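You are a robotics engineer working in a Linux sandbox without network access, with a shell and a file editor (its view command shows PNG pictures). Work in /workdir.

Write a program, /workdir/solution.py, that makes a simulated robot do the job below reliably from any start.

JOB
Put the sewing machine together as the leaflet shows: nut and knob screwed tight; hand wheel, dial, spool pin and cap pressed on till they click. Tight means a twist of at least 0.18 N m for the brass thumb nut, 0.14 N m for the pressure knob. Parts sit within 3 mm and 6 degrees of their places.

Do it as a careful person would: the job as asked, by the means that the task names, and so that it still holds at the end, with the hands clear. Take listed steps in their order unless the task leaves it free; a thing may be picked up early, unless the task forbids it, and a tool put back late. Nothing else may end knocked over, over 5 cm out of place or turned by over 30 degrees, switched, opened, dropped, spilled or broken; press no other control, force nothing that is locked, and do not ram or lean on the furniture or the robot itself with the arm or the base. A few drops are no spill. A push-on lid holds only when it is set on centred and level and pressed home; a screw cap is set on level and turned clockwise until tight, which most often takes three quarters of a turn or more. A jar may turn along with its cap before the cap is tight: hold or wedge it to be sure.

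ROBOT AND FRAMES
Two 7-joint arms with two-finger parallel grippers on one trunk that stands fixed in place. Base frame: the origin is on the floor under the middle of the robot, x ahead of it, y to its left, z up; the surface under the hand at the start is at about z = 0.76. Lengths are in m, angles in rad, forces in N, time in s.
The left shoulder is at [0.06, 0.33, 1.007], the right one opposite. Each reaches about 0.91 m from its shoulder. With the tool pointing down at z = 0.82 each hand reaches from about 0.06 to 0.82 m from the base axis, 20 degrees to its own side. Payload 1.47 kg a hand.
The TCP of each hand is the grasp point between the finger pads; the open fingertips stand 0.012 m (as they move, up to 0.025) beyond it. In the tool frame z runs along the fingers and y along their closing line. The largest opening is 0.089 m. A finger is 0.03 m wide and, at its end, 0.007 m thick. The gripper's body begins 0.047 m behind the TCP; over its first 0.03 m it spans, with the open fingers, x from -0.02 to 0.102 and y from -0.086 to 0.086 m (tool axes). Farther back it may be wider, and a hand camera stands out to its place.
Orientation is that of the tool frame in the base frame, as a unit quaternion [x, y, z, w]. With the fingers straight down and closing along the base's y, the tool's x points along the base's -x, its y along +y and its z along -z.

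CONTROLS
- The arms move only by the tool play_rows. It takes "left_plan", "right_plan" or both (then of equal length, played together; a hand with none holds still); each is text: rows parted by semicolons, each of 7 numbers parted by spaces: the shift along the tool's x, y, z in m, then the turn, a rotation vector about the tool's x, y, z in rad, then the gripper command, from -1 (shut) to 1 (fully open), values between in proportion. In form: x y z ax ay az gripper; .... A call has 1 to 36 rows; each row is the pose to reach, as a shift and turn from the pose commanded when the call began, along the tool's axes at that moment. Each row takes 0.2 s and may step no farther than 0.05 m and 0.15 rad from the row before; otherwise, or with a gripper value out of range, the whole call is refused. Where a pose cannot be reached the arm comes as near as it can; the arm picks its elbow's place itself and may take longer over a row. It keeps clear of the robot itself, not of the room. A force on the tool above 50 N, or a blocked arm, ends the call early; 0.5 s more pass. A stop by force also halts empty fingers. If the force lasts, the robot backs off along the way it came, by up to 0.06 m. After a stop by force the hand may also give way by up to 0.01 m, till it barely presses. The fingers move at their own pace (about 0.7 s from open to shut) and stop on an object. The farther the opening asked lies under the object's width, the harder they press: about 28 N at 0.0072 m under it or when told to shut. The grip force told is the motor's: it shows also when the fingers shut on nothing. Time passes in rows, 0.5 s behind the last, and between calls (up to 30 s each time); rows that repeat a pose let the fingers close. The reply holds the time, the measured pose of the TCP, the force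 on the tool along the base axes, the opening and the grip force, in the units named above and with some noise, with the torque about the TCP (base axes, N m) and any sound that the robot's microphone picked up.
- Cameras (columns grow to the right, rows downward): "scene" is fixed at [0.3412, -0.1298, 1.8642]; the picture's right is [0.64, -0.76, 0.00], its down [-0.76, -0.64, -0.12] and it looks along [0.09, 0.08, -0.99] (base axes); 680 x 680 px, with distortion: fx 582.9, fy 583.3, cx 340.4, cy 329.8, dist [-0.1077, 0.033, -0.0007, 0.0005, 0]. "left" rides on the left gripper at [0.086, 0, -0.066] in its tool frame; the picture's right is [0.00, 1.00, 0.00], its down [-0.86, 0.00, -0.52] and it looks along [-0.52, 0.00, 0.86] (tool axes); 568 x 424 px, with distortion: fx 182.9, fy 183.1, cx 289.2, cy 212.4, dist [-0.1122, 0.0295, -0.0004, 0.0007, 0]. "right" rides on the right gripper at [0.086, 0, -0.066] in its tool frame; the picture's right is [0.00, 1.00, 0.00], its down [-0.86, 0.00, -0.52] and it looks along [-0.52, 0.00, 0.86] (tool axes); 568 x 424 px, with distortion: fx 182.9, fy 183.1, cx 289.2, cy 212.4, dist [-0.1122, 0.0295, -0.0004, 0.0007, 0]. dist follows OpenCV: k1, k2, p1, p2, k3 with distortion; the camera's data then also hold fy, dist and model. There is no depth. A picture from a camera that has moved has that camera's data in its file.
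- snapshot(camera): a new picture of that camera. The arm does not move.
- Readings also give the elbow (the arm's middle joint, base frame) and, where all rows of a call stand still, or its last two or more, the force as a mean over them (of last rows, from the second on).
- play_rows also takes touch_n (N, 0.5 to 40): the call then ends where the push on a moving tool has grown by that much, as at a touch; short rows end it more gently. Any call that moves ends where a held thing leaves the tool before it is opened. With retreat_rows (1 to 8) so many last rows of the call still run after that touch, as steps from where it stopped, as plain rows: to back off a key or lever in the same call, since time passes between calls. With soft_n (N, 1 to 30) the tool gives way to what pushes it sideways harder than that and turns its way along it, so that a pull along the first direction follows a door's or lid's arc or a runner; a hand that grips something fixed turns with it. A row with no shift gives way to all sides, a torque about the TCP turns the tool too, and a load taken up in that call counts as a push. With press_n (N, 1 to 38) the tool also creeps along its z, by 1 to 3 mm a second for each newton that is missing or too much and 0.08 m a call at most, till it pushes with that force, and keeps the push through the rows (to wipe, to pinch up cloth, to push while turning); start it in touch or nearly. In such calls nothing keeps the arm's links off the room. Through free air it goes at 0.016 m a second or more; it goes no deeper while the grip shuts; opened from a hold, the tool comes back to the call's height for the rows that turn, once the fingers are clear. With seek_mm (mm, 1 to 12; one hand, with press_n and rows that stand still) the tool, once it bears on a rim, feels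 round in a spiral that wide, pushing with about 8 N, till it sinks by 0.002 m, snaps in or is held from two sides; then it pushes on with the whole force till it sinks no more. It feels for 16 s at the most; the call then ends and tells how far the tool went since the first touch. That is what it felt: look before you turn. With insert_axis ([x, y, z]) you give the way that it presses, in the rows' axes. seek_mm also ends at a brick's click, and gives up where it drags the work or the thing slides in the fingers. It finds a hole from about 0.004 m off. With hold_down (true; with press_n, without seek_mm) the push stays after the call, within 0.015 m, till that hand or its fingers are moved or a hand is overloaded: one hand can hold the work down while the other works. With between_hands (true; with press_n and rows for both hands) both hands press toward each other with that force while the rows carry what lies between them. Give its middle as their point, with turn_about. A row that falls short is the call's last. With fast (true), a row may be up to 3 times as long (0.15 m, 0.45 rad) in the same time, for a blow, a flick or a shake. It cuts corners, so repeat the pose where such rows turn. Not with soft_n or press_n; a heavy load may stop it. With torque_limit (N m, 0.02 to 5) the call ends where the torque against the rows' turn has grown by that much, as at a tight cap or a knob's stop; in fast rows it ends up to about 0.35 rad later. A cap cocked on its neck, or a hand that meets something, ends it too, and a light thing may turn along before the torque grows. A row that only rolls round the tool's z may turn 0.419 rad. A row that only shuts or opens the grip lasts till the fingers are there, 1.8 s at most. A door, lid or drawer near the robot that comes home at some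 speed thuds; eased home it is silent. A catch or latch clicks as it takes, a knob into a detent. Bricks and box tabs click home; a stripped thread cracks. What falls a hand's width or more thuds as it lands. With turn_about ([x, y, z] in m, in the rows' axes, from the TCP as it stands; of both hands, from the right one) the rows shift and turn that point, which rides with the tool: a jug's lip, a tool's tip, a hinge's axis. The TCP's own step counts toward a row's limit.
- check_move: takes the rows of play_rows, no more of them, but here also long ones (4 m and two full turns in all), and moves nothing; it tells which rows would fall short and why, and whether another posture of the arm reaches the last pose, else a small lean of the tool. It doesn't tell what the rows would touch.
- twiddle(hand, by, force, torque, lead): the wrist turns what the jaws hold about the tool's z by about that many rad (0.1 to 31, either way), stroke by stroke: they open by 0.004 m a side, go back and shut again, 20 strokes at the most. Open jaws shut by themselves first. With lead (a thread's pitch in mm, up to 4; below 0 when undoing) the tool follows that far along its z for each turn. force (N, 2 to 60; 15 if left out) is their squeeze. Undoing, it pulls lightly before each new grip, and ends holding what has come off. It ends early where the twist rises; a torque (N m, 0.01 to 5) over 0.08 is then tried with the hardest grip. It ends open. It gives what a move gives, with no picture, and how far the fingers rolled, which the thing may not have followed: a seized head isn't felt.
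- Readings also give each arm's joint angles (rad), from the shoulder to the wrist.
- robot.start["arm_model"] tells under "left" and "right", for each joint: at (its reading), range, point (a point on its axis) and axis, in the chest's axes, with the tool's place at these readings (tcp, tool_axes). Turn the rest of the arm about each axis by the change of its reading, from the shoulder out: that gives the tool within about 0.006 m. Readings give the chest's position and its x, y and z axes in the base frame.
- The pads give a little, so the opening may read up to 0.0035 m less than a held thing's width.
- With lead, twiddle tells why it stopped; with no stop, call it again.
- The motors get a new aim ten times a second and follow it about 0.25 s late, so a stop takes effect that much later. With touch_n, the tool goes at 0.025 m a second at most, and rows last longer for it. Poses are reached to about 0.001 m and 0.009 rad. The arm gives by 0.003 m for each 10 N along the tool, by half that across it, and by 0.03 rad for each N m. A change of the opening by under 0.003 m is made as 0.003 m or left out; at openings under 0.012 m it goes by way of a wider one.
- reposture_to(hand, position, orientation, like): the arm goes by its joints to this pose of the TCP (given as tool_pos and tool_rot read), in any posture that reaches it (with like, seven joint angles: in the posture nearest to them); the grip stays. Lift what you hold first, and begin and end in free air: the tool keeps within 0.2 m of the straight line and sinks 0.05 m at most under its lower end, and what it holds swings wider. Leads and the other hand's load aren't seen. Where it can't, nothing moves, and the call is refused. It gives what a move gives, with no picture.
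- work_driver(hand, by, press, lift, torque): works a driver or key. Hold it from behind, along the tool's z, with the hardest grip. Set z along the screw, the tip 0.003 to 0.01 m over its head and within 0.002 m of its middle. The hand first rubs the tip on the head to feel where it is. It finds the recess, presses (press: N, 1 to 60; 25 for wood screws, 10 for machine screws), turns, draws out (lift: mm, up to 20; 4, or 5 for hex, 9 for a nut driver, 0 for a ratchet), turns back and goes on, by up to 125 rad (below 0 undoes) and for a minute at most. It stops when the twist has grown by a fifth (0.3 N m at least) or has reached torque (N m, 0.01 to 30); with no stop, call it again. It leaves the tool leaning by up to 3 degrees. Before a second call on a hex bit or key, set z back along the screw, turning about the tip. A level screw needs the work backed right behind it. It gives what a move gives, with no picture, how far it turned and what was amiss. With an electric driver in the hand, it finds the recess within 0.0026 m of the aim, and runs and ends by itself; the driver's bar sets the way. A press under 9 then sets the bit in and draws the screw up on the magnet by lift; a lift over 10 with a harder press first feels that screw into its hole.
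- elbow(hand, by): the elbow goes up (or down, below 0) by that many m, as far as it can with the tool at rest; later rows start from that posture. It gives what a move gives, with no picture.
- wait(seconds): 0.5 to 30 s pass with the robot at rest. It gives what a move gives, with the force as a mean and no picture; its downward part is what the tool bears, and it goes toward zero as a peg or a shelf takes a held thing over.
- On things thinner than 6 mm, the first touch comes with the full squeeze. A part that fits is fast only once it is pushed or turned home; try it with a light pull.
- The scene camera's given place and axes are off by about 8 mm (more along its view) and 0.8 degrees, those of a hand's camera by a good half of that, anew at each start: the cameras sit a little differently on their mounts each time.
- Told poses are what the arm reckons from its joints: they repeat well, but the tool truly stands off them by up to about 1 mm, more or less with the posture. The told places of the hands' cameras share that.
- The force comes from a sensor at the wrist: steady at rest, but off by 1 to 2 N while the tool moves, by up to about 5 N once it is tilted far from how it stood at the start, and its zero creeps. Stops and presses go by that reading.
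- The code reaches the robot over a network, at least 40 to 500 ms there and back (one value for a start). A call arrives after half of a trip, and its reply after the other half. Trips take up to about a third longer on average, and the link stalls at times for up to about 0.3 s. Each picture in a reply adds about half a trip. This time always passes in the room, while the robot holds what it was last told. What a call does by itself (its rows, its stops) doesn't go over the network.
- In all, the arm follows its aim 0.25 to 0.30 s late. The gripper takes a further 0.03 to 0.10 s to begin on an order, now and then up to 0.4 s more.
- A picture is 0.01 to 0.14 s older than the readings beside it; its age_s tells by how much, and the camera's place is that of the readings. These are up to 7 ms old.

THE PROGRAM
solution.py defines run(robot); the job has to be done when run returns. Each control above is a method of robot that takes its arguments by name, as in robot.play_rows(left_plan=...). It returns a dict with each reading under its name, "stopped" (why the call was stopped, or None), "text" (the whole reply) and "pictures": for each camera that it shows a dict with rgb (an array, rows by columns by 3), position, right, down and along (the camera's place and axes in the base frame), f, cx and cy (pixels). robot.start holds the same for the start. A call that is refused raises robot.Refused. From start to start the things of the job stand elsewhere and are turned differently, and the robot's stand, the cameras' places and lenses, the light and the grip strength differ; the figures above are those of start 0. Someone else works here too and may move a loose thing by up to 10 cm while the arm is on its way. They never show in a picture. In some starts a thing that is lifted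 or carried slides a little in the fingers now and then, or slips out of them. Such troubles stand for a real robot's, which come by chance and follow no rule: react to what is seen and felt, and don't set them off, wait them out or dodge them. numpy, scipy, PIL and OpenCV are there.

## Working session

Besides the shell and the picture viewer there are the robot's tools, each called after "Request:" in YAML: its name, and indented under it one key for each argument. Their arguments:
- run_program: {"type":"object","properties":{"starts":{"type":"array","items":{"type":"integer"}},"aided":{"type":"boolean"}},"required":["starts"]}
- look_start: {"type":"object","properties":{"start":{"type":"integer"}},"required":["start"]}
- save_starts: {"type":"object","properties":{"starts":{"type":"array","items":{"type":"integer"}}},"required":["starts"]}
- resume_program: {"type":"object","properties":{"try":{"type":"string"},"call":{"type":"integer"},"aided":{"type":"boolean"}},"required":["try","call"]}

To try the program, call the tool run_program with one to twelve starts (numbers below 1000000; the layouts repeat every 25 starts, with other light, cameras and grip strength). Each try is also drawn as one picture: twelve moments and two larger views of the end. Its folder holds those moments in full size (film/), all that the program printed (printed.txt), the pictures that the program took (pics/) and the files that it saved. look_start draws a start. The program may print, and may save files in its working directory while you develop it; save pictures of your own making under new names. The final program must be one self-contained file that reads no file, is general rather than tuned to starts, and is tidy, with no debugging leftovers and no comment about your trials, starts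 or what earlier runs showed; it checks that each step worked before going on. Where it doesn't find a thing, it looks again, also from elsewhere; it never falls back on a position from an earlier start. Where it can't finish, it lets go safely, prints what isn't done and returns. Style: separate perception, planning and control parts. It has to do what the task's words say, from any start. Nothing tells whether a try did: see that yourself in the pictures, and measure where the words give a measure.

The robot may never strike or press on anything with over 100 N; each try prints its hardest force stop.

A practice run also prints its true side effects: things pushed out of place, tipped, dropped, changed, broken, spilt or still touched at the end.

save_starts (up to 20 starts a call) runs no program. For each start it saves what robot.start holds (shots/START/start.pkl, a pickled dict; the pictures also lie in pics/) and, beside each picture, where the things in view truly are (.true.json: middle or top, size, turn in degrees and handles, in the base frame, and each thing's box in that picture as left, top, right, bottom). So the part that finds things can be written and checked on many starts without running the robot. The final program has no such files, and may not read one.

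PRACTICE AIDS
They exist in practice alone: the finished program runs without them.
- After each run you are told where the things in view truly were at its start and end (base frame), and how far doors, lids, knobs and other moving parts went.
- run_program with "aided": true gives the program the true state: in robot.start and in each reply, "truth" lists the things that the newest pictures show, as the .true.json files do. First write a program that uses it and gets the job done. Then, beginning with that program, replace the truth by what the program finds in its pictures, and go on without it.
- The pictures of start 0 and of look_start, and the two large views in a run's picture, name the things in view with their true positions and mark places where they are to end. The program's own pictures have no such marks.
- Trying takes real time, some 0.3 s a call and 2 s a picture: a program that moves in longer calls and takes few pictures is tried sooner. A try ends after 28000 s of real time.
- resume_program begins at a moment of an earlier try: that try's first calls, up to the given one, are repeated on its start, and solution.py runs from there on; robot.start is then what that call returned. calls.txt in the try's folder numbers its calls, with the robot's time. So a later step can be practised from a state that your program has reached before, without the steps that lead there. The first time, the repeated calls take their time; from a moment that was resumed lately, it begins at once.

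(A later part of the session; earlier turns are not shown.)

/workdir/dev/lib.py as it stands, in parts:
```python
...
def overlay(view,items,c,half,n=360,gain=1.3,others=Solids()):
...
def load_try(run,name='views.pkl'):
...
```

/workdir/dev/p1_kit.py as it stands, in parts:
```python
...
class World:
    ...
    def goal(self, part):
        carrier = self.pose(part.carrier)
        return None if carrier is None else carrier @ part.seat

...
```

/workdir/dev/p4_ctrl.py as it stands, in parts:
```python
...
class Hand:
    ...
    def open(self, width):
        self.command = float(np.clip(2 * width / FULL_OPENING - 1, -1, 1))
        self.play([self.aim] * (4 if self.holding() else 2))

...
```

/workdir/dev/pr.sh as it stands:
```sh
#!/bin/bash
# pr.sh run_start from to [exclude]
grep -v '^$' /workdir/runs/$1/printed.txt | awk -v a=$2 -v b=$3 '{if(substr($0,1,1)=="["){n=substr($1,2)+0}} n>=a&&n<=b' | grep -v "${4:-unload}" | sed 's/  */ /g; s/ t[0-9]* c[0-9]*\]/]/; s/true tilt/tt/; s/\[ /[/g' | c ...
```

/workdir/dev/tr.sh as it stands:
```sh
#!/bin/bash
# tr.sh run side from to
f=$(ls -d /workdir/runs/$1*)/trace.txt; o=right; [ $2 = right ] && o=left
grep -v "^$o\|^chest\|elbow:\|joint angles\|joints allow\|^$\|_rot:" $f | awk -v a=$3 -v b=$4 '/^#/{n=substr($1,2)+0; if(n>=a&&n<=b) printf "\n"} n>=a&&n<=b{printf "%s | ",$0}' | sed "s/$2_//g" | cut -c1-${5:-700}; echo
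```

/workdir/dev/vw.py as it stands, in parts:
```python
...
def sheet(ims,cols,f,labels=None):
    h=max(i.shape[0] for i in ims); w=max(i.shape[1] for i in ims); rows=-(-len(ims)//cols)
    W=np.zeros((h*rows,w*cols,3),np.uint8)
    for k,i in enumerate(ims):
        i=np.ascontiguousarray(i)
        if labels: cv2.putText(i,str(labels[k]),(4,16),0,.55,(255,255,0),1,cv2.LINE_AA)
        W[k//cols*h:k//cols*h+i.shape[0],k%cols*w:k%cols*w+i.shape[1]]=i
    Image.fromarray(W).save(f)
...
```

```bash
cd /workdir; sort -k3 -n /tmp/mem.log | tail -1; for s in 76 77 79 80 82 91 93 95; do echo "--- $s"; grep -a "TROUBLE\|ALL DONE\|Error\|Traceback\|Trouble:\|search\| look " runs/020_start$s/printed.txt | cut -c1-170; done
```

```text
Mem:            3984        2359        1285          13         565        1624
--- 76
[534 t1410 c173] TROUBLE winder bobbin it slipped out of the fingers
[536 t1413 c174] TROUBLE winder bobbin the right hand has no clear way
[538 t1416 c174] TROUBLE winder bobbin the right hand has no clear way
[540 t1418 c174] TROUBLE winder bobbin the right hand has no clear way
[542 t1421 c174] TROUBLE winder bobbin the right hand has no clear way
[544 t1424 c175] TROUBLE winder bobbin the right hand has no clear way
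[546 t1427 c175] TROUBLE winder bobbin the right hand has no clear way
[548 t1430 c175] TROUBLE winder bobbin the right hand has no clear way
[550 t1432 c176] TROUBLE winder bobbin the right hand has no clear way
[552 t1435 c176] TROUBLE winder bobbin the right hand has no clear way
[554 t1438 c176] TROUBLE winder bobbin the right hand has no clear way
[556 t1440 c176] TROUBLE winder bobbin the right hand has no clear way
Traceback (most recent call last):
<run_path>.Trouble: winder bobbin: the right hand has no clear way
--- 77
[87 t211 c76] TROUBLE bobbin case there is no way to hold it
[95 t230 c82] TROUBLE bobbin case there is no way to hold it
[104 t253 c87] TROUBLE bobbin case there is no way to hold it
[112 t272 c94] TROUBLE bobbin case there is no way to hold it
[121 t295 c98] TROUBLE bobbin case there is no way to hold it
[130 t318 c104] TROUBLE bobbin case there is no way to hold it
[138 t336 c108] TROUBLE bobbin case there is no way to hold it
[146 t353 c114] TROUBLE bobbin case there is no way to hold it
[154 t372 c118] TROUBLE bobbin case there is no way to hold it
[162 t391 c123] TROUBLE bobbin case there is no way to hold it
[170 t408 c128] TROUBLE bobbin case there is no way to hold it
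Traceback (most recent call last):
<run_path>.Trouble: bobbin case: there is no way to hold it
--- 79
[124 t313 c66] TROUBLE lower bobbin the right hand did not get where it was sent
[126 t316 c67] TROUBLE lower bobbin the right hand has no clear way
[128 t319 c67] TROUBLE lower bobbin the right hand has no clear way
[130 t322 c67] TROUBLE lower bobbin the right hand has no clear way
[132 t325 c67] TROUBLE lower bobbin the right hand has no clear way
[134 t328 c68] TROUBLE lower bobbin the right hand has no clear way
[136 t331 c68] TROUBLE lower bobbin the right hand has no clear way
[138 t334 c68] TROUBLE lower bobbin the right hand has no clear way
[139 t335 c68] TROUBLE lower bobbin the right hand has no clear way
[140 t337 c69] TROUBLE lower bobbin the right hand has no clear way
[141 t338 c69] TROUBLE lower bobbin the right hand has no clear way
[142 t340 c69] TROUBLE lower bobbin the right hand has no clear way
Traceback (most recent call last):
<run_path>.Trouble: lower bobbin: the right hand has no clear way
--- 80
[69 t181 c64] TROUBLE bobbin case the fingers did not close on it
[153 t376 c100] TROUBLE lower bobbin it slipped out of the fingers
[163 t401 c105] search None [0.84]
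[176 t433 c107] TROUBLE lower bobbin the fingers did not close on it
[193 t466 c111] TROUBLE lower bobbin it slipped out of the fingers
[201 t482 c117] search None [0.37 0.34 0.32 0.27]
[209 t499 c119] search left [0.72]
[222 t529 c122] TROUBLE lower bobbin the fingers did not close on it
[238 t566 c126] TROUBLE lower bobbin the fingers did not close on it
[727 t1808 c195] TROUBLE tension dial it would not go in
[784 t1914 c207] search None [0.5  0.22]
[792 t1934 c220] search left [0.37 0.33 0.3  0.26 0.23 0.21 0.21]
[802 t1965 c234] search right [0.41 0.37 0.33 0.24 0.19 0.18]
[811 t1994 c254] search left [0.41 0.33 0.3  0.22 0.22 0.18 0.18]
[821 t2033 c277] search right [0.38 0.33 0.27 0.22 0.21 0.18 0.18 0.17 0.11]
[821 t2033 c277] TROUBLE tension dial it was not found
[831 t2072 c289] search right [0.36 0.36 0.34 0.26 0.23 0.2  0.19 0.18]
[840 t2100 c306] search left [0.38 0.22 0.22 0.21 0.19]
[851 t2144 c323] search right [0.38 0.31 0.22 0.21 0.19 0.18]
[862 t2184 c343] search left [0.36 0.31 0.24 0.22 0.21 0.2  0.19 0.18]
[862 t2184 c343] TROUBLE tension dial it was not found
[872 t2220 c352] search left [0.37 0.27 0.26 0.25 0.24 0.21 0.2  0.2 ]
[881 t2246 c368] search right [0.39 0.38 0.31 0.28 0.25 0.21 0.2 ]
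[890 t2280 c385] search left [0.39 0.37 0.31 0.31 0.24 0.21 0.21]
[900 t2317 c407] search right [0.37 0.26 0.24 0.21 0.16]
[900 t2317 c407] TROUBLE tension dial it was not found
[910 t2354 c422] search right [0.38 0.37 0.32 0.3  0.25 0.22 0.21 0.21 0.2  0.17]
[920 t2389 c434] search left [0.38 0.37 0.35 0.27 0.21 0.17]
[932 t2431 c449] search right [0.38 0.38 0.35 0.29 0.22 0.21]
[944 t2475 c466] search left [0.38 0.34 0.3  0.25 0.22 0.22 0.21 0.19 0.18]
[944 t2475 c466] TROUBLE tension dial it was not found
[954 t2507 c475] search left [0.38 0.26 0.25 0.23 0.21 0.21 0.21]
[964 t2535 c489] search right [0.38 0.26 0.25 0.23 0.21 0.18]
[973 t2567 c509] search left [0.36 0.23 0.23 0.22 0.22 0.21 0.19 0.19]
[983 t2608 c529] search right [0.36 0.25 0.22 0.22 0.21 0.19 0.19]
[983 t2608 c529] TROUBLE tension dial it was not found
[993 t2644 c543] search right [0.37 0.33 0.32 0.3  0.27 0.26 0.26 0.21 0.2  0.19 0.19 0.17]
[1003 t2677 c554] search left [0.38 0.33 0.3  0.25 0.24 0.21 0.19 0.19]
[1015 t2719 c573] search right [0.39 0.38 0.36 0.25 0.2  0.19]
[1027 t2766 c597] search left [0.36 0.31 0.25 0.24 0.2  0.17]
[1027 t2766 c597] TROUBLE tension dial it was not found
[1037 t2806 c608] search left [0.38 0.25 0.24 0.24 0.23 0.21 0.2 ]
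[1047 t2835 c619] search right [0.38 0.34 0.28 0.24 0.23 0.2  0.16]
[1056 t2865 c636] search left [0.38 0.34 0.23 0.21 0.21 0.2  0.19 0.17]
[1062 t2897 c636] look the right hand did not get where it was sent
[1067 t2906 c655] search right [0.38 0.31 0.23 0.19 0.18 0.17 0.17]
[1067 t2906 c655] TROUBLE tension dial it was not found
[1077 t2941 c667] search right [0.37 0.33 0.3  0.26 0.24 0.23 0.21 0.21]
[1086 t2968 c682] search left [0.38 0.23 0.22 0.21 0.19]
[1097 t3007 c699] search right [0.38 0.25 0.23 0.21 0.19 0.18 0.16]
[1106 t3040 c716] search left [0.38 0.24 0.22 0.21 0.19 0.18 0.16 0.15]
[1106 t3040 c716] TROUBLE tension dial it was not found
[1116 t3073 c728] search left [0.38 0.24 0.22 0.21 0.21 0.21 0.19 0.19]
[1125 t3101 c743] search right [0.38 0.24 0.23 0.21 0.21 0.19]
[1135 t3137 c758] search left [0.33 0.23 0.22 0.21 0.21 0.2  0.18]
[1145 t3172 c777] search right [0.33 0.22 0.21 0.2  0.19 0.18]
[1145 t3172 c777] TROUBLE tension dial it was not found
[1155 t3207 c794] search right [0.33 0.32 0.3  0.29 0.27 0.22 0.21 0.18 0.17]
[1165 t3243 c804] search left [0.38 0.33 0.32 0.26 0.21 0.19 0.17]
[1175 t3278 c817] search right [0.38 0.38 0.26 0.2  0.19 0.18 0.16]
[1187 t3318 c836] search left [0.38 0.25 0.22 0.2  0.19 0.18 0.16]
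[1187 t3318 c836] TROUBLE tension dial it was not found
Traceback (most recent call last):
<run_path>.Trouble: tension dial: it was not found
--- 82
[70 t184 c95] TROUBLE bobbin case the fingers did not close on it
[147 t345 c126] TROUBLE lower bobbin the left hand did not get where it was sent
[266 t627 c145] TROUBLE machine arm it would not go in
[345 t786 c161] TROUBLE brass thumb nut it slipped out of the fingers
[355 t806 c171] search None [0.58 0.46]
[789 t1980 c264] ALL DONE
--- 91
[178 t384 c122] TROUBLE machine arm the left hand has no clear way
[448 t1288 c164] TROUBLE spool pin it would not go in
[749 t1869 c228] ALL DONE
--- 93
[258 t620 c103] TROUBLE brass thumb nut it slipped out of the fingers
[578 t1602 c160] TROUBLE winder bobbin it slipped out of the fingers
[587 t1620 c165] search None [0.86]
[717 t1915 c203] ALL DONE
--- 95
[87 t212 c111] search None [0.6  0.4  0.24]
[103 t252 c143] search left [0.4  0.4  0.35 0.34 0.3 ]
[112 t295 c170] search right [0.43 0.4  0.37 0.35 0.3 ]
[122 t343 c194] search left [0.4  0.37 0.36 0.32 0.31]
[132 t384 c216] search right [0.4  0.36 0.32 0.31]
[132 t384 c216] TROUBLE bobbin case it was not found
[141 t420 c230] search right [0.6  0.58 0.53 0.41 0.38 0.35 0.32 0.24 0.2 ]
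[168 t497 c265] search left [0.38 0.38 0.36 0.33 0.3  0.28 0.27 0.23]
[179 t540 c293] search right [0.38 0.36 0.34 0.3  0.28 0.27]
[191 t595 c323] search left [0.36 0.33 0.3  0.28 0.26]
[191 t595 c323] TROUBLE bobbin case it was not found
[201 t640 c326] search left [0.67 0.26]
[247 t779 c372] TROUBLE feed dog the fingers met something on the way
[506 t1696 c448] TROUBLE needle bar it would not go in
[519 t1729 c453] search None [0.56 0.42 0.33]
[869 t2443 c549] ALL DONE
```

```bash
cd /workdir; dev/pr.sh 020_start76 518 540 'refresh' 200; dev/tr.sh 020_start76 right 530 538 250; echo; dev/pr.sh 020_start79 112 128 'refresh' 200;  dev/tr.sh 020_start79 right 119 126 250
```

```text
[521] examine winder bobbin 3 0.7 0.62 0.89 411.63 at [274.7 230. 770.6] tilt 90.0 ERR [0.7 1. 0.6] tt 90
[521] misplacement winder bobbin [-194.95 116.15 -173.31] 89.72
[521] plan right False False 9.34 [-19.8 0. 19.58] [0. -75. 0.]
[525] elbow 0.04 [1. 0.58 0.36 1.7 -0.59 0.92 1.77] [0.2 -1. 0.2 0.2 -0.5 0. ] None 1393.8
[526] hover 0.64 118.11 [-0.5 -0.3 -0. 0. 0. -0. ] at [274.1 229.7 770.6] tilt 90.0 ERR [0.1 0.7 0.6] tt 90
[530] shut 19.7 20.2 [-0.04 -0.35 0.88] [0.1 0.6 -0.3 -0. 0.4 0.4] 27.6
[531] gripped 0.53 146.14 [-0. -0. -0. 0. 0.3 -0. ] at [274.1 230.3 770.6] tilt 89.7 ERR [0.1 0.3 -0.4] tt 90
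[533] load 19.7 0.59 132.09 [-0.3 -0.2 0.4 -0. 0.2 0. ] at [274. 230. 805.1] tilt 90.2 ERR [-1. 1. -0.9] tt 90
[533] now at [274.2 229.8 805.6] tilt 90.0 ERR [-0.8 0.8 -0.4] tt 90
[534] TROUBLE winder bobbin it slipped out of the fingers
[536] TROUBLE winder bobbin the right hand has no clear way
[538] TROUBLE winder bobbin the right hand has no clear way
[540] TROUBLE winder bobbin the right hand has no clear way

#530 play_rows {'plan': '3 rows .. 0.00000 0.00000 0.00000 0.00000 0.00000 0.00000 -1.00000'} | t: 1400.3 | tool_pos: [0.2605, 0.2314, 0.7899] | force: [0.0, -0.3, 0.9] | mean force: [-0.04, -0.35, 0.88] | torque: [0.07, 0.02, 0.03] | grip_width: 0.0
#531 snapshot {'camera': 'right'} | 
#532 play_rows {'plan': '8 rows .. 0.00905 0.00000 -0.03381 0.00000 0.00000 0.00000 -1.00000', 'touch_n': 25.0} | t: 1402.7 | tool_pos: [0.2607, 0.2308, 0.8249] | force: [0.0, -0.5, 0.9] | torque: [0.09, 0.02, 0.03] | grip_width: 0.0197 | grasp_force
#533 snapshot {'camera': 'right'} | 
#534 play_rows {'plan': '26 rows .. 0.08943 -0.06034 0.02750 -0.01718 0.30397 -1.86162 -1.00000'} | t: 1409.9 | tool_pos: [0.3595, 0.2827, 0.8213] | force: [0.3, -0.4, 0.9] | torque: [0.05, 0.07, 0.05] | grip_width: 0.0 | grasp_force: 23.4 | stopped 
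#535 play_rows {'plan': '4 rows .. 0.00000 0.00000 0.00000 0.00000 0.00000 0.00000 -0.82022'} | t: 1411.5 | tool_pos: [0.3591, 0.2826, 0.821] | force: [0.1, -0.4, 0.7] | mean force: [0.09, -0.49, 0.64] | torque: [0.06, 0.03, 0.05] | grip_width: 0.008
#536 play_rows {'plan': '3 rows .. 0.00206 0.00000 -0.02993 0.00000 0.00000 0.00000 -0.82022'} | t: 1412.8 | tool_pos: [0.346, 0.28, 0.8479] | force: [0.0, -0.4, 0.9] | torque: [0.05, 0.05, 0.04] | grip_width: 0.0082 | grasp_force: 0.1 | 
#537 play_rows {'plan': '2 rows .. 0.00000 0.00000 0.00000 0.00000 0.00000 0.00000 -0.63596'} | t: 1414.4 | tool_pos: [0.3461, 0.2798, 0.8477] | force: [0.2, -0.4, 0.7] | mean force: [0.23, -0.48, 0.66] | torque: [0.06, 0.05, 0.04] | grip_width: 0.01
#538 play_rows {'plan': '3 rows .. 0.00206 0.00000 -0.02993 0.00000 0.00000 0.00000 -0.63596'} | t: 1415.6 | tool_pos: [0.3325, 0.2768, 0.8748] | force: [0.2, -0.4, 0.9] | torque: [0.06, 0.05, 0.05] | grip_width: 0.016 | grasp_force: 0.1 | 


[112] examine feed dog 2 0.77 0.76 0.86 431.03 at [518.5 35.4 794.7] tilt 0.0 ERR [0.5 -0.6 -0.3] tt 0
[112] misplacement feed dog [0.11 0.14 -0.95] 0.43
[112] == checkpoint feed dog
[112] ===== lower bobbin
[119] examine lower bobbin 3 0.87 0.88 0.95 398.86 at [328.3 280.5 771.3] tilt 36.6 ERR [0.3 -0.5 0.3] tt 38
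[119] misplacement lower bobbin [-150.15 245.4 -24.43] 36.63
[119] plan right True False 6.29 [-0.01 0. 33.09] [0. 0. 0.]
[123] short landing [19.2 -13.3 13. -0.1 0.2 -2.5] [0. 0.3 0. ]
[124] TROUBLE lower bobbin the right hand did not get where it was sent
[126] TROUBLE lower bobbin the right hand has no clear way
[128] TROUBLE lower bobbin the right hand has no clear way

#119 snapshot {'camera': 'left'} | 
#120 play_rows {'left_plan': '18 rows .. -0.10813 -0.05580 -0.12929 -0.20281 0.06307 -1.85721 -0.30787'} | t: 301.4 | tool_pos: [0.3296, -0.413, 1.1361] | force: [-0.2, 0.1, -0.2] | torque: [-0.02, -0.02, 0.0] | grip_width: 0.0888 | grasp_force: 0.1 
#121 play_rows {'left_plan': '14 rows .. 0.00415 -0.06501 -0.11047 -0.14234 -0.08387 -1.26743 -0.30787'} | t: 304.9 | tool_pos: [0.3296, -0.413, 1.1362] | force: [0.0, 0.0, 0.1] | torque: [0.0, 0.01, 0.01] | grip_width: 0.0888 | grasp_force: 0.0 | 
#122 play_rows {'plan': '2 rows .. 0.00000 0.00000 0.00000 0.00000 0.00000 0.00000 -0.23146'} | t: 306.5 | tool_pos: [0.3296, -0.413, 1.1362] | force: [0.0, -0.1, -0.1] | mean force: [0.06, 0.14, -0.01] | torque: [0.0, 0.01, 0.01] | grip_width: 0.034
#123 play_rows {'plan': '26 rows .. -0.69334 0.01918 0.30841 0.50291 0.49921 -1.51928 -0.23146'} | t: 312.2 | tool_pos: [0.3311, 0.2672, 0.8409] | force: [0.0, 0.3, 0.0] | torque: [-0.05, 0.03, -0.02] | grip_width: 0.0343 | grasp_force: 0.1 | right h
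#124 play_rows {'plan': '4 rows .. -0.02357 -0.01261 -0.00129 0.02765 0.00280 -0.03388 -0.23146', 'touch_n': 10} | t: 313.2 | tool_pos: [0.3316, 0.2669, 0.8413] | force: [0.1, 0.3, -0.2] | torque: [-0.05, 0.01, -0.02] | grip_width: 0.0343 | grasp_for
#125 play_rows {'plan': '2 rows .. 0.00000 0.00000 0.00000 0.00000 0.00000 0.00000 -0.04944'} | t: 314.5 | tool_pos: [0.3317, 0.2667, 0.8412] | force: [0.2, 0.2, -0.1] | mean force: [0.1, 0.21, -0.09] | torque: [-0.04, 0.03, -0.01] | grip_width: 0.04
#126 play_rows {'plan': '3 rows .. 0.01783 0.00000 -0.02412 0.00000 0.00000 0.00000 -0.04944'} | t: 315.9 | tool_pos: [0.3313, 0.2663, 0.8711] | force: [0.2, 0.0, -0.3] | torque: [-0.03, 0.01, -0.01] | grip_width: 0.0422 | grasp_force: 0.1 | 
```

```bash
cd /workdir; dev/pr.sh 020_start77 56 96 'rack\|stock' 200; echo; dev/pr.sh 020_start80 56 95 'rack\|stock\|refresh' 200; echo; dev/pr.sh 020_start95 56 105 'rack\|stock\|refresh' 200
```

```text
[59] cal1 left [605.5 -101.7 768.8 -0. -0. -0.1] [2.8 2.9 6. 0.3 -0.1 -0.3] 0.78 0.97 [120.81 120.84 113.07]
[59] == checkpoint prepared
[59] ===== bobbin case
[63] examine bobbin case 2 0.78 0.73 0.92 597.32 at [542.4 66.2 773. ] tilt 0.0 ERR [-0.6 0.2 -0. ] tt 0
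[63] misplacement bobbin case [-35.66 80.86 -18.36] 0.05
[63] plan left True False 7.2 [-0.01 0. 30.45] [0. 0. 0.]
[66] hover 0.74 232.37 [0.1 0.4 -0. 0. -0. -0. ] at [542.4 66.6 773. ] tilt 0.0 ERR [-0.6 0.6 -0. ] tt 0
[70] shut 31.9 31.8 [0.09 -0.26 0.09] [0.5 -0.2 -0.1 -0.1 -0.1 0.4] 27.8
[71] gripped 0.62 255.2 [0.3 -0.4 0. -0.7 -0.7 -0. ] at [543.2 66.1 773. ] tilt 1.0 ERR [-0.8 0.1 -1. ] tt 1
[73] load 31.9 0.62 252.01 [-0.2 0.3 -0.3 -0.4 1. 0. ] at [542.5 66.6 808.4] tilt 1.1 ERR [-0.5 0.6 -0.6] tt 1
[73] now at [542.5 66.6 808.4] tilt 1.1 ERR [-0.5 0.6 -0.6] tt 1
[75] load 31.9 0.75 249.8 [-0.2 0. 0.1 -0.4 0.1 0. ] at [578.7 -15.3 808.5] tilt 0.6 ERR [-1.3 0.7 -0.5] tt 2
[75] now at [578.9 -15.3 808.6] tilt 0.2 ERR [-1.1 0.7 -0.4] tt 2
[75] machine bed 0.85 932.06 [0.1 -0.1 0.1 -0. 0. -0. ]
[77] felt True -0.19 [0.1 -0.2 -0.2 -0.1 -0. 0.3] [-0.1 -0.3 0. ]
[78] seated (np.float64(0.7873498456856187), np.float64(215.61176735682585), array([-0.1, -0.2, -0.4, -2.3, 0.9, 0.5]), 'at [578. -14.7 791. ] tilt 2.5 ERR [-1. 1.3 -1. ] tt 2')
[87] examine bobbin case 3 0.72 0.61 0.94 838.11 at [575.8 -12.8 793.1] tilt 9.0 ERR [-1.2 1.2 -0.9] tt 9
[87] refresh bed 0.85 2924.88 [-1.8 0.4 0. 0. -0. 0.3] False
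[87] misplacement bobbin case [0.11 1.67 1.73] 9.02
[87] TROUBLE bobbin case there is no way to hold it
[95] examine bobbin case 3 0.74 0.66 0.93 830.67 at [575.8 -13.1 793.3] tilt 9.3 ERR [-1.2 0.9 -0.7] tt 9
[95] refresh bed 0.88 2833.25 [-0.2 -0.2 0.1 0. -0. -0. ] False
[95] misplacement bobbin case [0.23 1.58 1.87] 9.27
[95] TROUBLE bobbin case there is no way to hold it

[58] cal1 left [556.2 50.6 765.1 -0. 0. -0.2] [1.4 -4.5 -12.5 -0.3 -0.3 0.1] 0.75 0.97 [122.79 130.12 126.17]
[58] == checkpoint prepared
[58] ===== bobbin case
[62] examine bobbin case 2 0.78 0.72 0.97 508.07 at [362.8 254.1 765.4] tilt 0.0 ERR [-1.2 1.1 1.4] tt 0
[62] misplacement bobbin case [-165.59 118.26 -26.36] 0.01
[62] plan left True False 7.19 [-0.01 0. 30.45] [0. 0. 0.]
[65] hover 0.73 202.07 [1.6 0.2 -0. 0. -0. -0. ] at [364.5 254.3 765.4] tilt 0.0 ERR [0.5 1.3 1.4] tt 0
[69] shut 0.0 31.8 [-1.18 -0.46 3.51] [1.1 -0.7 2.1 -0.1 -0.1 0.1] 22.5
[69] TROUBLE bobbin case the fingers did not close on it
[75] examine bobbin case 2 0.76 0.68 0.96 500.51 at [365.1 259. 765.6] tilt 0.0 ERR [-0.9 1. 1.6] tt 0
[75] misplacement bobbin case [-163.37 123.2 -26.2 ] 0.01
[75] plan right True False 8.91 [-0.01 0. 30.45] [0. 0. 0.]
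[82] hover 0.74 219.07 [-0.3 -0. -0. 0. 0. -0. ] at [364.7 259. 765.5] tilt 0.0 ERR [-1.3 1. 1.5] tt 0
[86] shut 31.3 31.8 [0. 0.8 0.11] [0.1 0.2 0.5 0.1 -0.1 -0. ] 27.9
[87] gripped 0.63 223.07 [0.5 0.3 0. 0.4 -0.4 -0. ] at [365.2 259.4 765.6] tilt 0.6 ERR [-1.8 0.4 0.6] tt 0
[89] load 31.3 0.76 219.4 [-0.1 0.1 0.4 0.4 3.2 -0. ] at [365.1 259.7 800.1] tilt 3.2 ERR [-0.9 0.7 0.1] tt 0
[89] now at [365.1 259.7 800.1] tilt 3.2 ERR [-0.9 0.7 0.1] tt 0
[91] load 31.3 0.65 217.82 [0. 0. -0.4 0.3 -0.9 -0. ] at [527.7 135.5 809.4] tilt 0.9 ERR [-1.3 0.5 0.4] tt 3
[91] now at [527.8 135.4 809. ] tilt 0.2 ERR [-1.2 0.4 0. ] tt 3
[91] machine bed 0.83 956.24 [0.1 -0.1 0. -0. -0. 0. ]
[93] felt True 2.23 [-0.2 0.5 2.2 0.1 -0.3 0. ] [-0.2 0.2 -0.2]
[94] felt True 0.63 [-0.1 0.4 0.6 0.1 -0.3 0. ] [0. 0.8 0.3]
[95] seated (np.float64(0.6607353604719044), np.float64(187.37238107311015), array([0.7, 0.3, 0.9, -0.2, 0.1, 0. ]), 'at [529.2 136.2 792.6] tilt 0.2 ERR [0.2 1.2 0.6] tt 3')

[56] cal1 left [505.1 51.7 768.9 -0. 0. -0.1] [-3.7 -3.1 3.4 -0.4 -0.2 0.1] 0.73 0.98 [118.96 118.66 110.7 ]
[56] == checkpoint prepared
[56] ===== bobbin case
[60] examine bobbin case 2 0.74 0.69 0.87 572.14 at [442.5 250.1 773.8] tilt 0.0 ERR [-0.5 0.1 0.8] tt 0
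[60] misplacement bobbin case [-36.03 115.04 -18.31] 0.02
[60] plan left True False 7.19 [-0.01 0. 30.45] [0. 0. 0.]
[65] hover 0.65 226.13 [0.2 0.3 -0. 0. -0. -0. ] at [442.8 250.4 773.8] tilt 0.0 ERR [-0.2 0.4 0.8] tt 0
[69] shut 30.7 31.8 [0.07 -0.23 0.12] [0.3 -0.4 0. 0. -0.1 0.3] 28.1
[70] gripped 0.54 230.53 [-0.1 -0.2 -0. 0.1 -1.3 -0. ] at [443. 250.1 773.8] tilt 1.3 ERR [-1. 0.1 -0.2] tt 0
[72] load 30.7 0.5 227.02 [-0.1 0.2 -0.3 -0. 3. -0. ] at [442.8 249.9 808.7] tilt 3.0 ERR [-0.2 -0.1 0.7] tt 0
[72] now at [442.7 250.3 808.4] tilt 0.0 ERR [-0.3 0.3 0.4] tt 0
[74] load 30.7 0.73 228.98 [-0.3 0.1 0. -0. 1.3 -0. ] at [478.8 135.5 809. ] tilt 1.1 ERR [-0.2 0.5 -0. ] tt 0
[74] now at [478.8 135.5 809. ] tilt 1.1 ERR [-0.2 0.5 -0. ] tt 0
[74] machine bed 0.86 926.93 [0.1 -0.1 0.3 -0. 0. -0. ]
[76] felt True 2.52 [0.4 -0.6 2.5 -0.1 -0.2 -0.1] [-0.5 -0.2 -0.2]
[77] felt True -0.68 [0.5 -0.4 -0.7 -0.1 -0.2 -0.1] [-0.5 -0.1 0. ]
[78] seated (np.float64(0.8737390386218047), np.float64(199.40014426641952), array([-0.2, -0.5, -0.9, -0.2, 1.1, 0. ]), 'at [478.5 134.6 791.2] tilt 1.1 ERR [-1.5 -0.4 -0.8] tt 1')
[87] examine bobbin case 3 0.42 0.32 0.91 542.82 at [476.4 131.6 802.1] tilt 154.1 ERR [-2.6 -3.4 11.1] tt 0
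[87] search None [0.6 0.4 0.24]
[94] elbow 0.02 [0.09 -0.39 0.54 2.69 0.54 1.05 0.64] [-0.1 0.2 -0. -0. 0. -0. ] None 236.5
[95] examine bobbin case 3 0.28 0.2 0.41 494.27 at [292.4 74.2 775.2] tilt 123.8 ERR [-186.6 -60.8 -15.8] tt 0
[103] search left [0.4 0.4 0.35 0.34 0.3 ]
```

```bash
cd /workdir; dev/tr.sh 020_start77 left 75 83 330; cat > /tmp/t37.py <<'EOF'
exec(open('/workdir/dev/lib.py').read())
ims=[]
for run,ns in (('020_start77',(75,78,83,85,87)),('020_start95',(74,78,83,85,87))):
    a,V=load_try(run); w=a.world; part=w.parts['bobbin case']
    ks=[k for k in V if ns[0]<=k<=ns[-1]]; print(ks)
    for k in ks[:5]:
        v=V[k]; T=[t for t in v.truth if t['name']=='bobbin case']; print(k,T and (T[0]['centre'],T[0]['tilt']))
        ims.append(overlay(v,[],np.array(T[0]['centre']) if T else w.goal(part)[:3,3],0.045,300,1.8))
sheet(ims,5,'/tmp/a.png')
EOF
OMP_NUM_THREADS=1 python /tmp/t37.py
```

```text
#75 snapshot {'camera': 'left'} | 
#76 play_rows {'plan': '4 rows .. -0.00018 -0.00037 0.00816 0.00196 -0.00056 0.00360 -1.00000'} | t: 189.4 | tool_pos: [0.5794, -0.0154, 0.8265] | force: [0.3, -0.3, -0.5] | mean force: [0.2, -0.32, -0.49] | torque: [0.05, 0.05, -0.01] | grip_width: 0.0319 | grasp_force: 27.7 | 
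#77 play_rows {'plan': '7 rows .. 0.00026 0.00006 0.01300 0.00000 0.00000 0.00000 -1.00000', 'touch_n': 4.0} | t: 191.6 | tool_pos: [0.5795, -0.0157, 0.8173] | force: [-0.1, -0.3, 0.0] | torque: [0.06, -0.04, -0.01] | grip_width: 0.0319 | grasp_force: 28.5 | stopped in row 7 (left hand): the force on the tool changed by as much 
#78 snapshot {'camera': 'left'} | 
#79 play_rows {'plan': '4 rows .. 0.00000 0.00000 0.00000 0.00000 0.00000 0.00000 -0.21798'} | t: 193.5 | tool_pos: [0.5795, -0.0154, 0.8173] | force: [0.5, -0.6, -0.4] | mean force: [0.22, -0.26, -0.2] | torque: [0.09, 0.03, -0.01] | grip_width: 0.0329 | grasp_force: 0.1 | 
#80 play_rows {'plan': '5 rows .. -0.00060 0.00000 -0.02999 0.00000 0.00000 0.00000 -0.21798'} | t: 195.3 | tool_pos: [0.5798, -0.0151, 0.8471] | force: [-0.2, -0.2, -0.3] | mean force: [0.06, -0.35, 0.08] | torque: [0.04, -0.02, -0.02] | grip_width: 0.0348 | grasp_force: 0.1 | 
#81 play_rows {'plan': '4 rows .. -0.04444 -0.00060 -0.00243 -0.00200 0.02000 0.01400 -0.21798'} | t: 196.9 | tool_pos: [0.5349, -0.0155, 0.8503] | force: [0.2, -0.3, -0.5] | torque: [0.05, 0.03, -0.02] | grip_width: 0.0348 | grasp_force: 0.0 | 
#82 snapshot {'camera': 'left'} | 
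#83 play_rows {'plan': '18 rows .. 0.00518 0.03603 -0.01109 -0.24644 -0.24788 -1.55596 -0.21798'} | t: 201.8 | tool_pos: [0.5402, -0.0506, 0.8613] | force: [-0.8, 0.7, -0.2] | torque: [-0.11, -0.12, 0.01] | grip_width: 0.0348 | grasp_force: 0.1 | 

[75, 78, 82, 84, 87]
75 ([0.58, -0.016, 0.809], 2)
78 ([0.579, -0.016, 0.792], 2)
82 ([0.577, -0.014, 0.794], 9)
84 ([0.577, -0.014, 0.794], 9)
87 ([0.577, -0.014, 0.794], 9)
[74, 78, 82, 84, 87]
74 ([0.479, 0.135, 0.809], 0)
78 ([0.48, 0.135, 0.792], 1)
82 ([0.479, 0.135, 0.791], 0)
84 ([0.479, 0.135, 0.791], 0)
87 ([0.479, 0.135, 0.791], 0)
```

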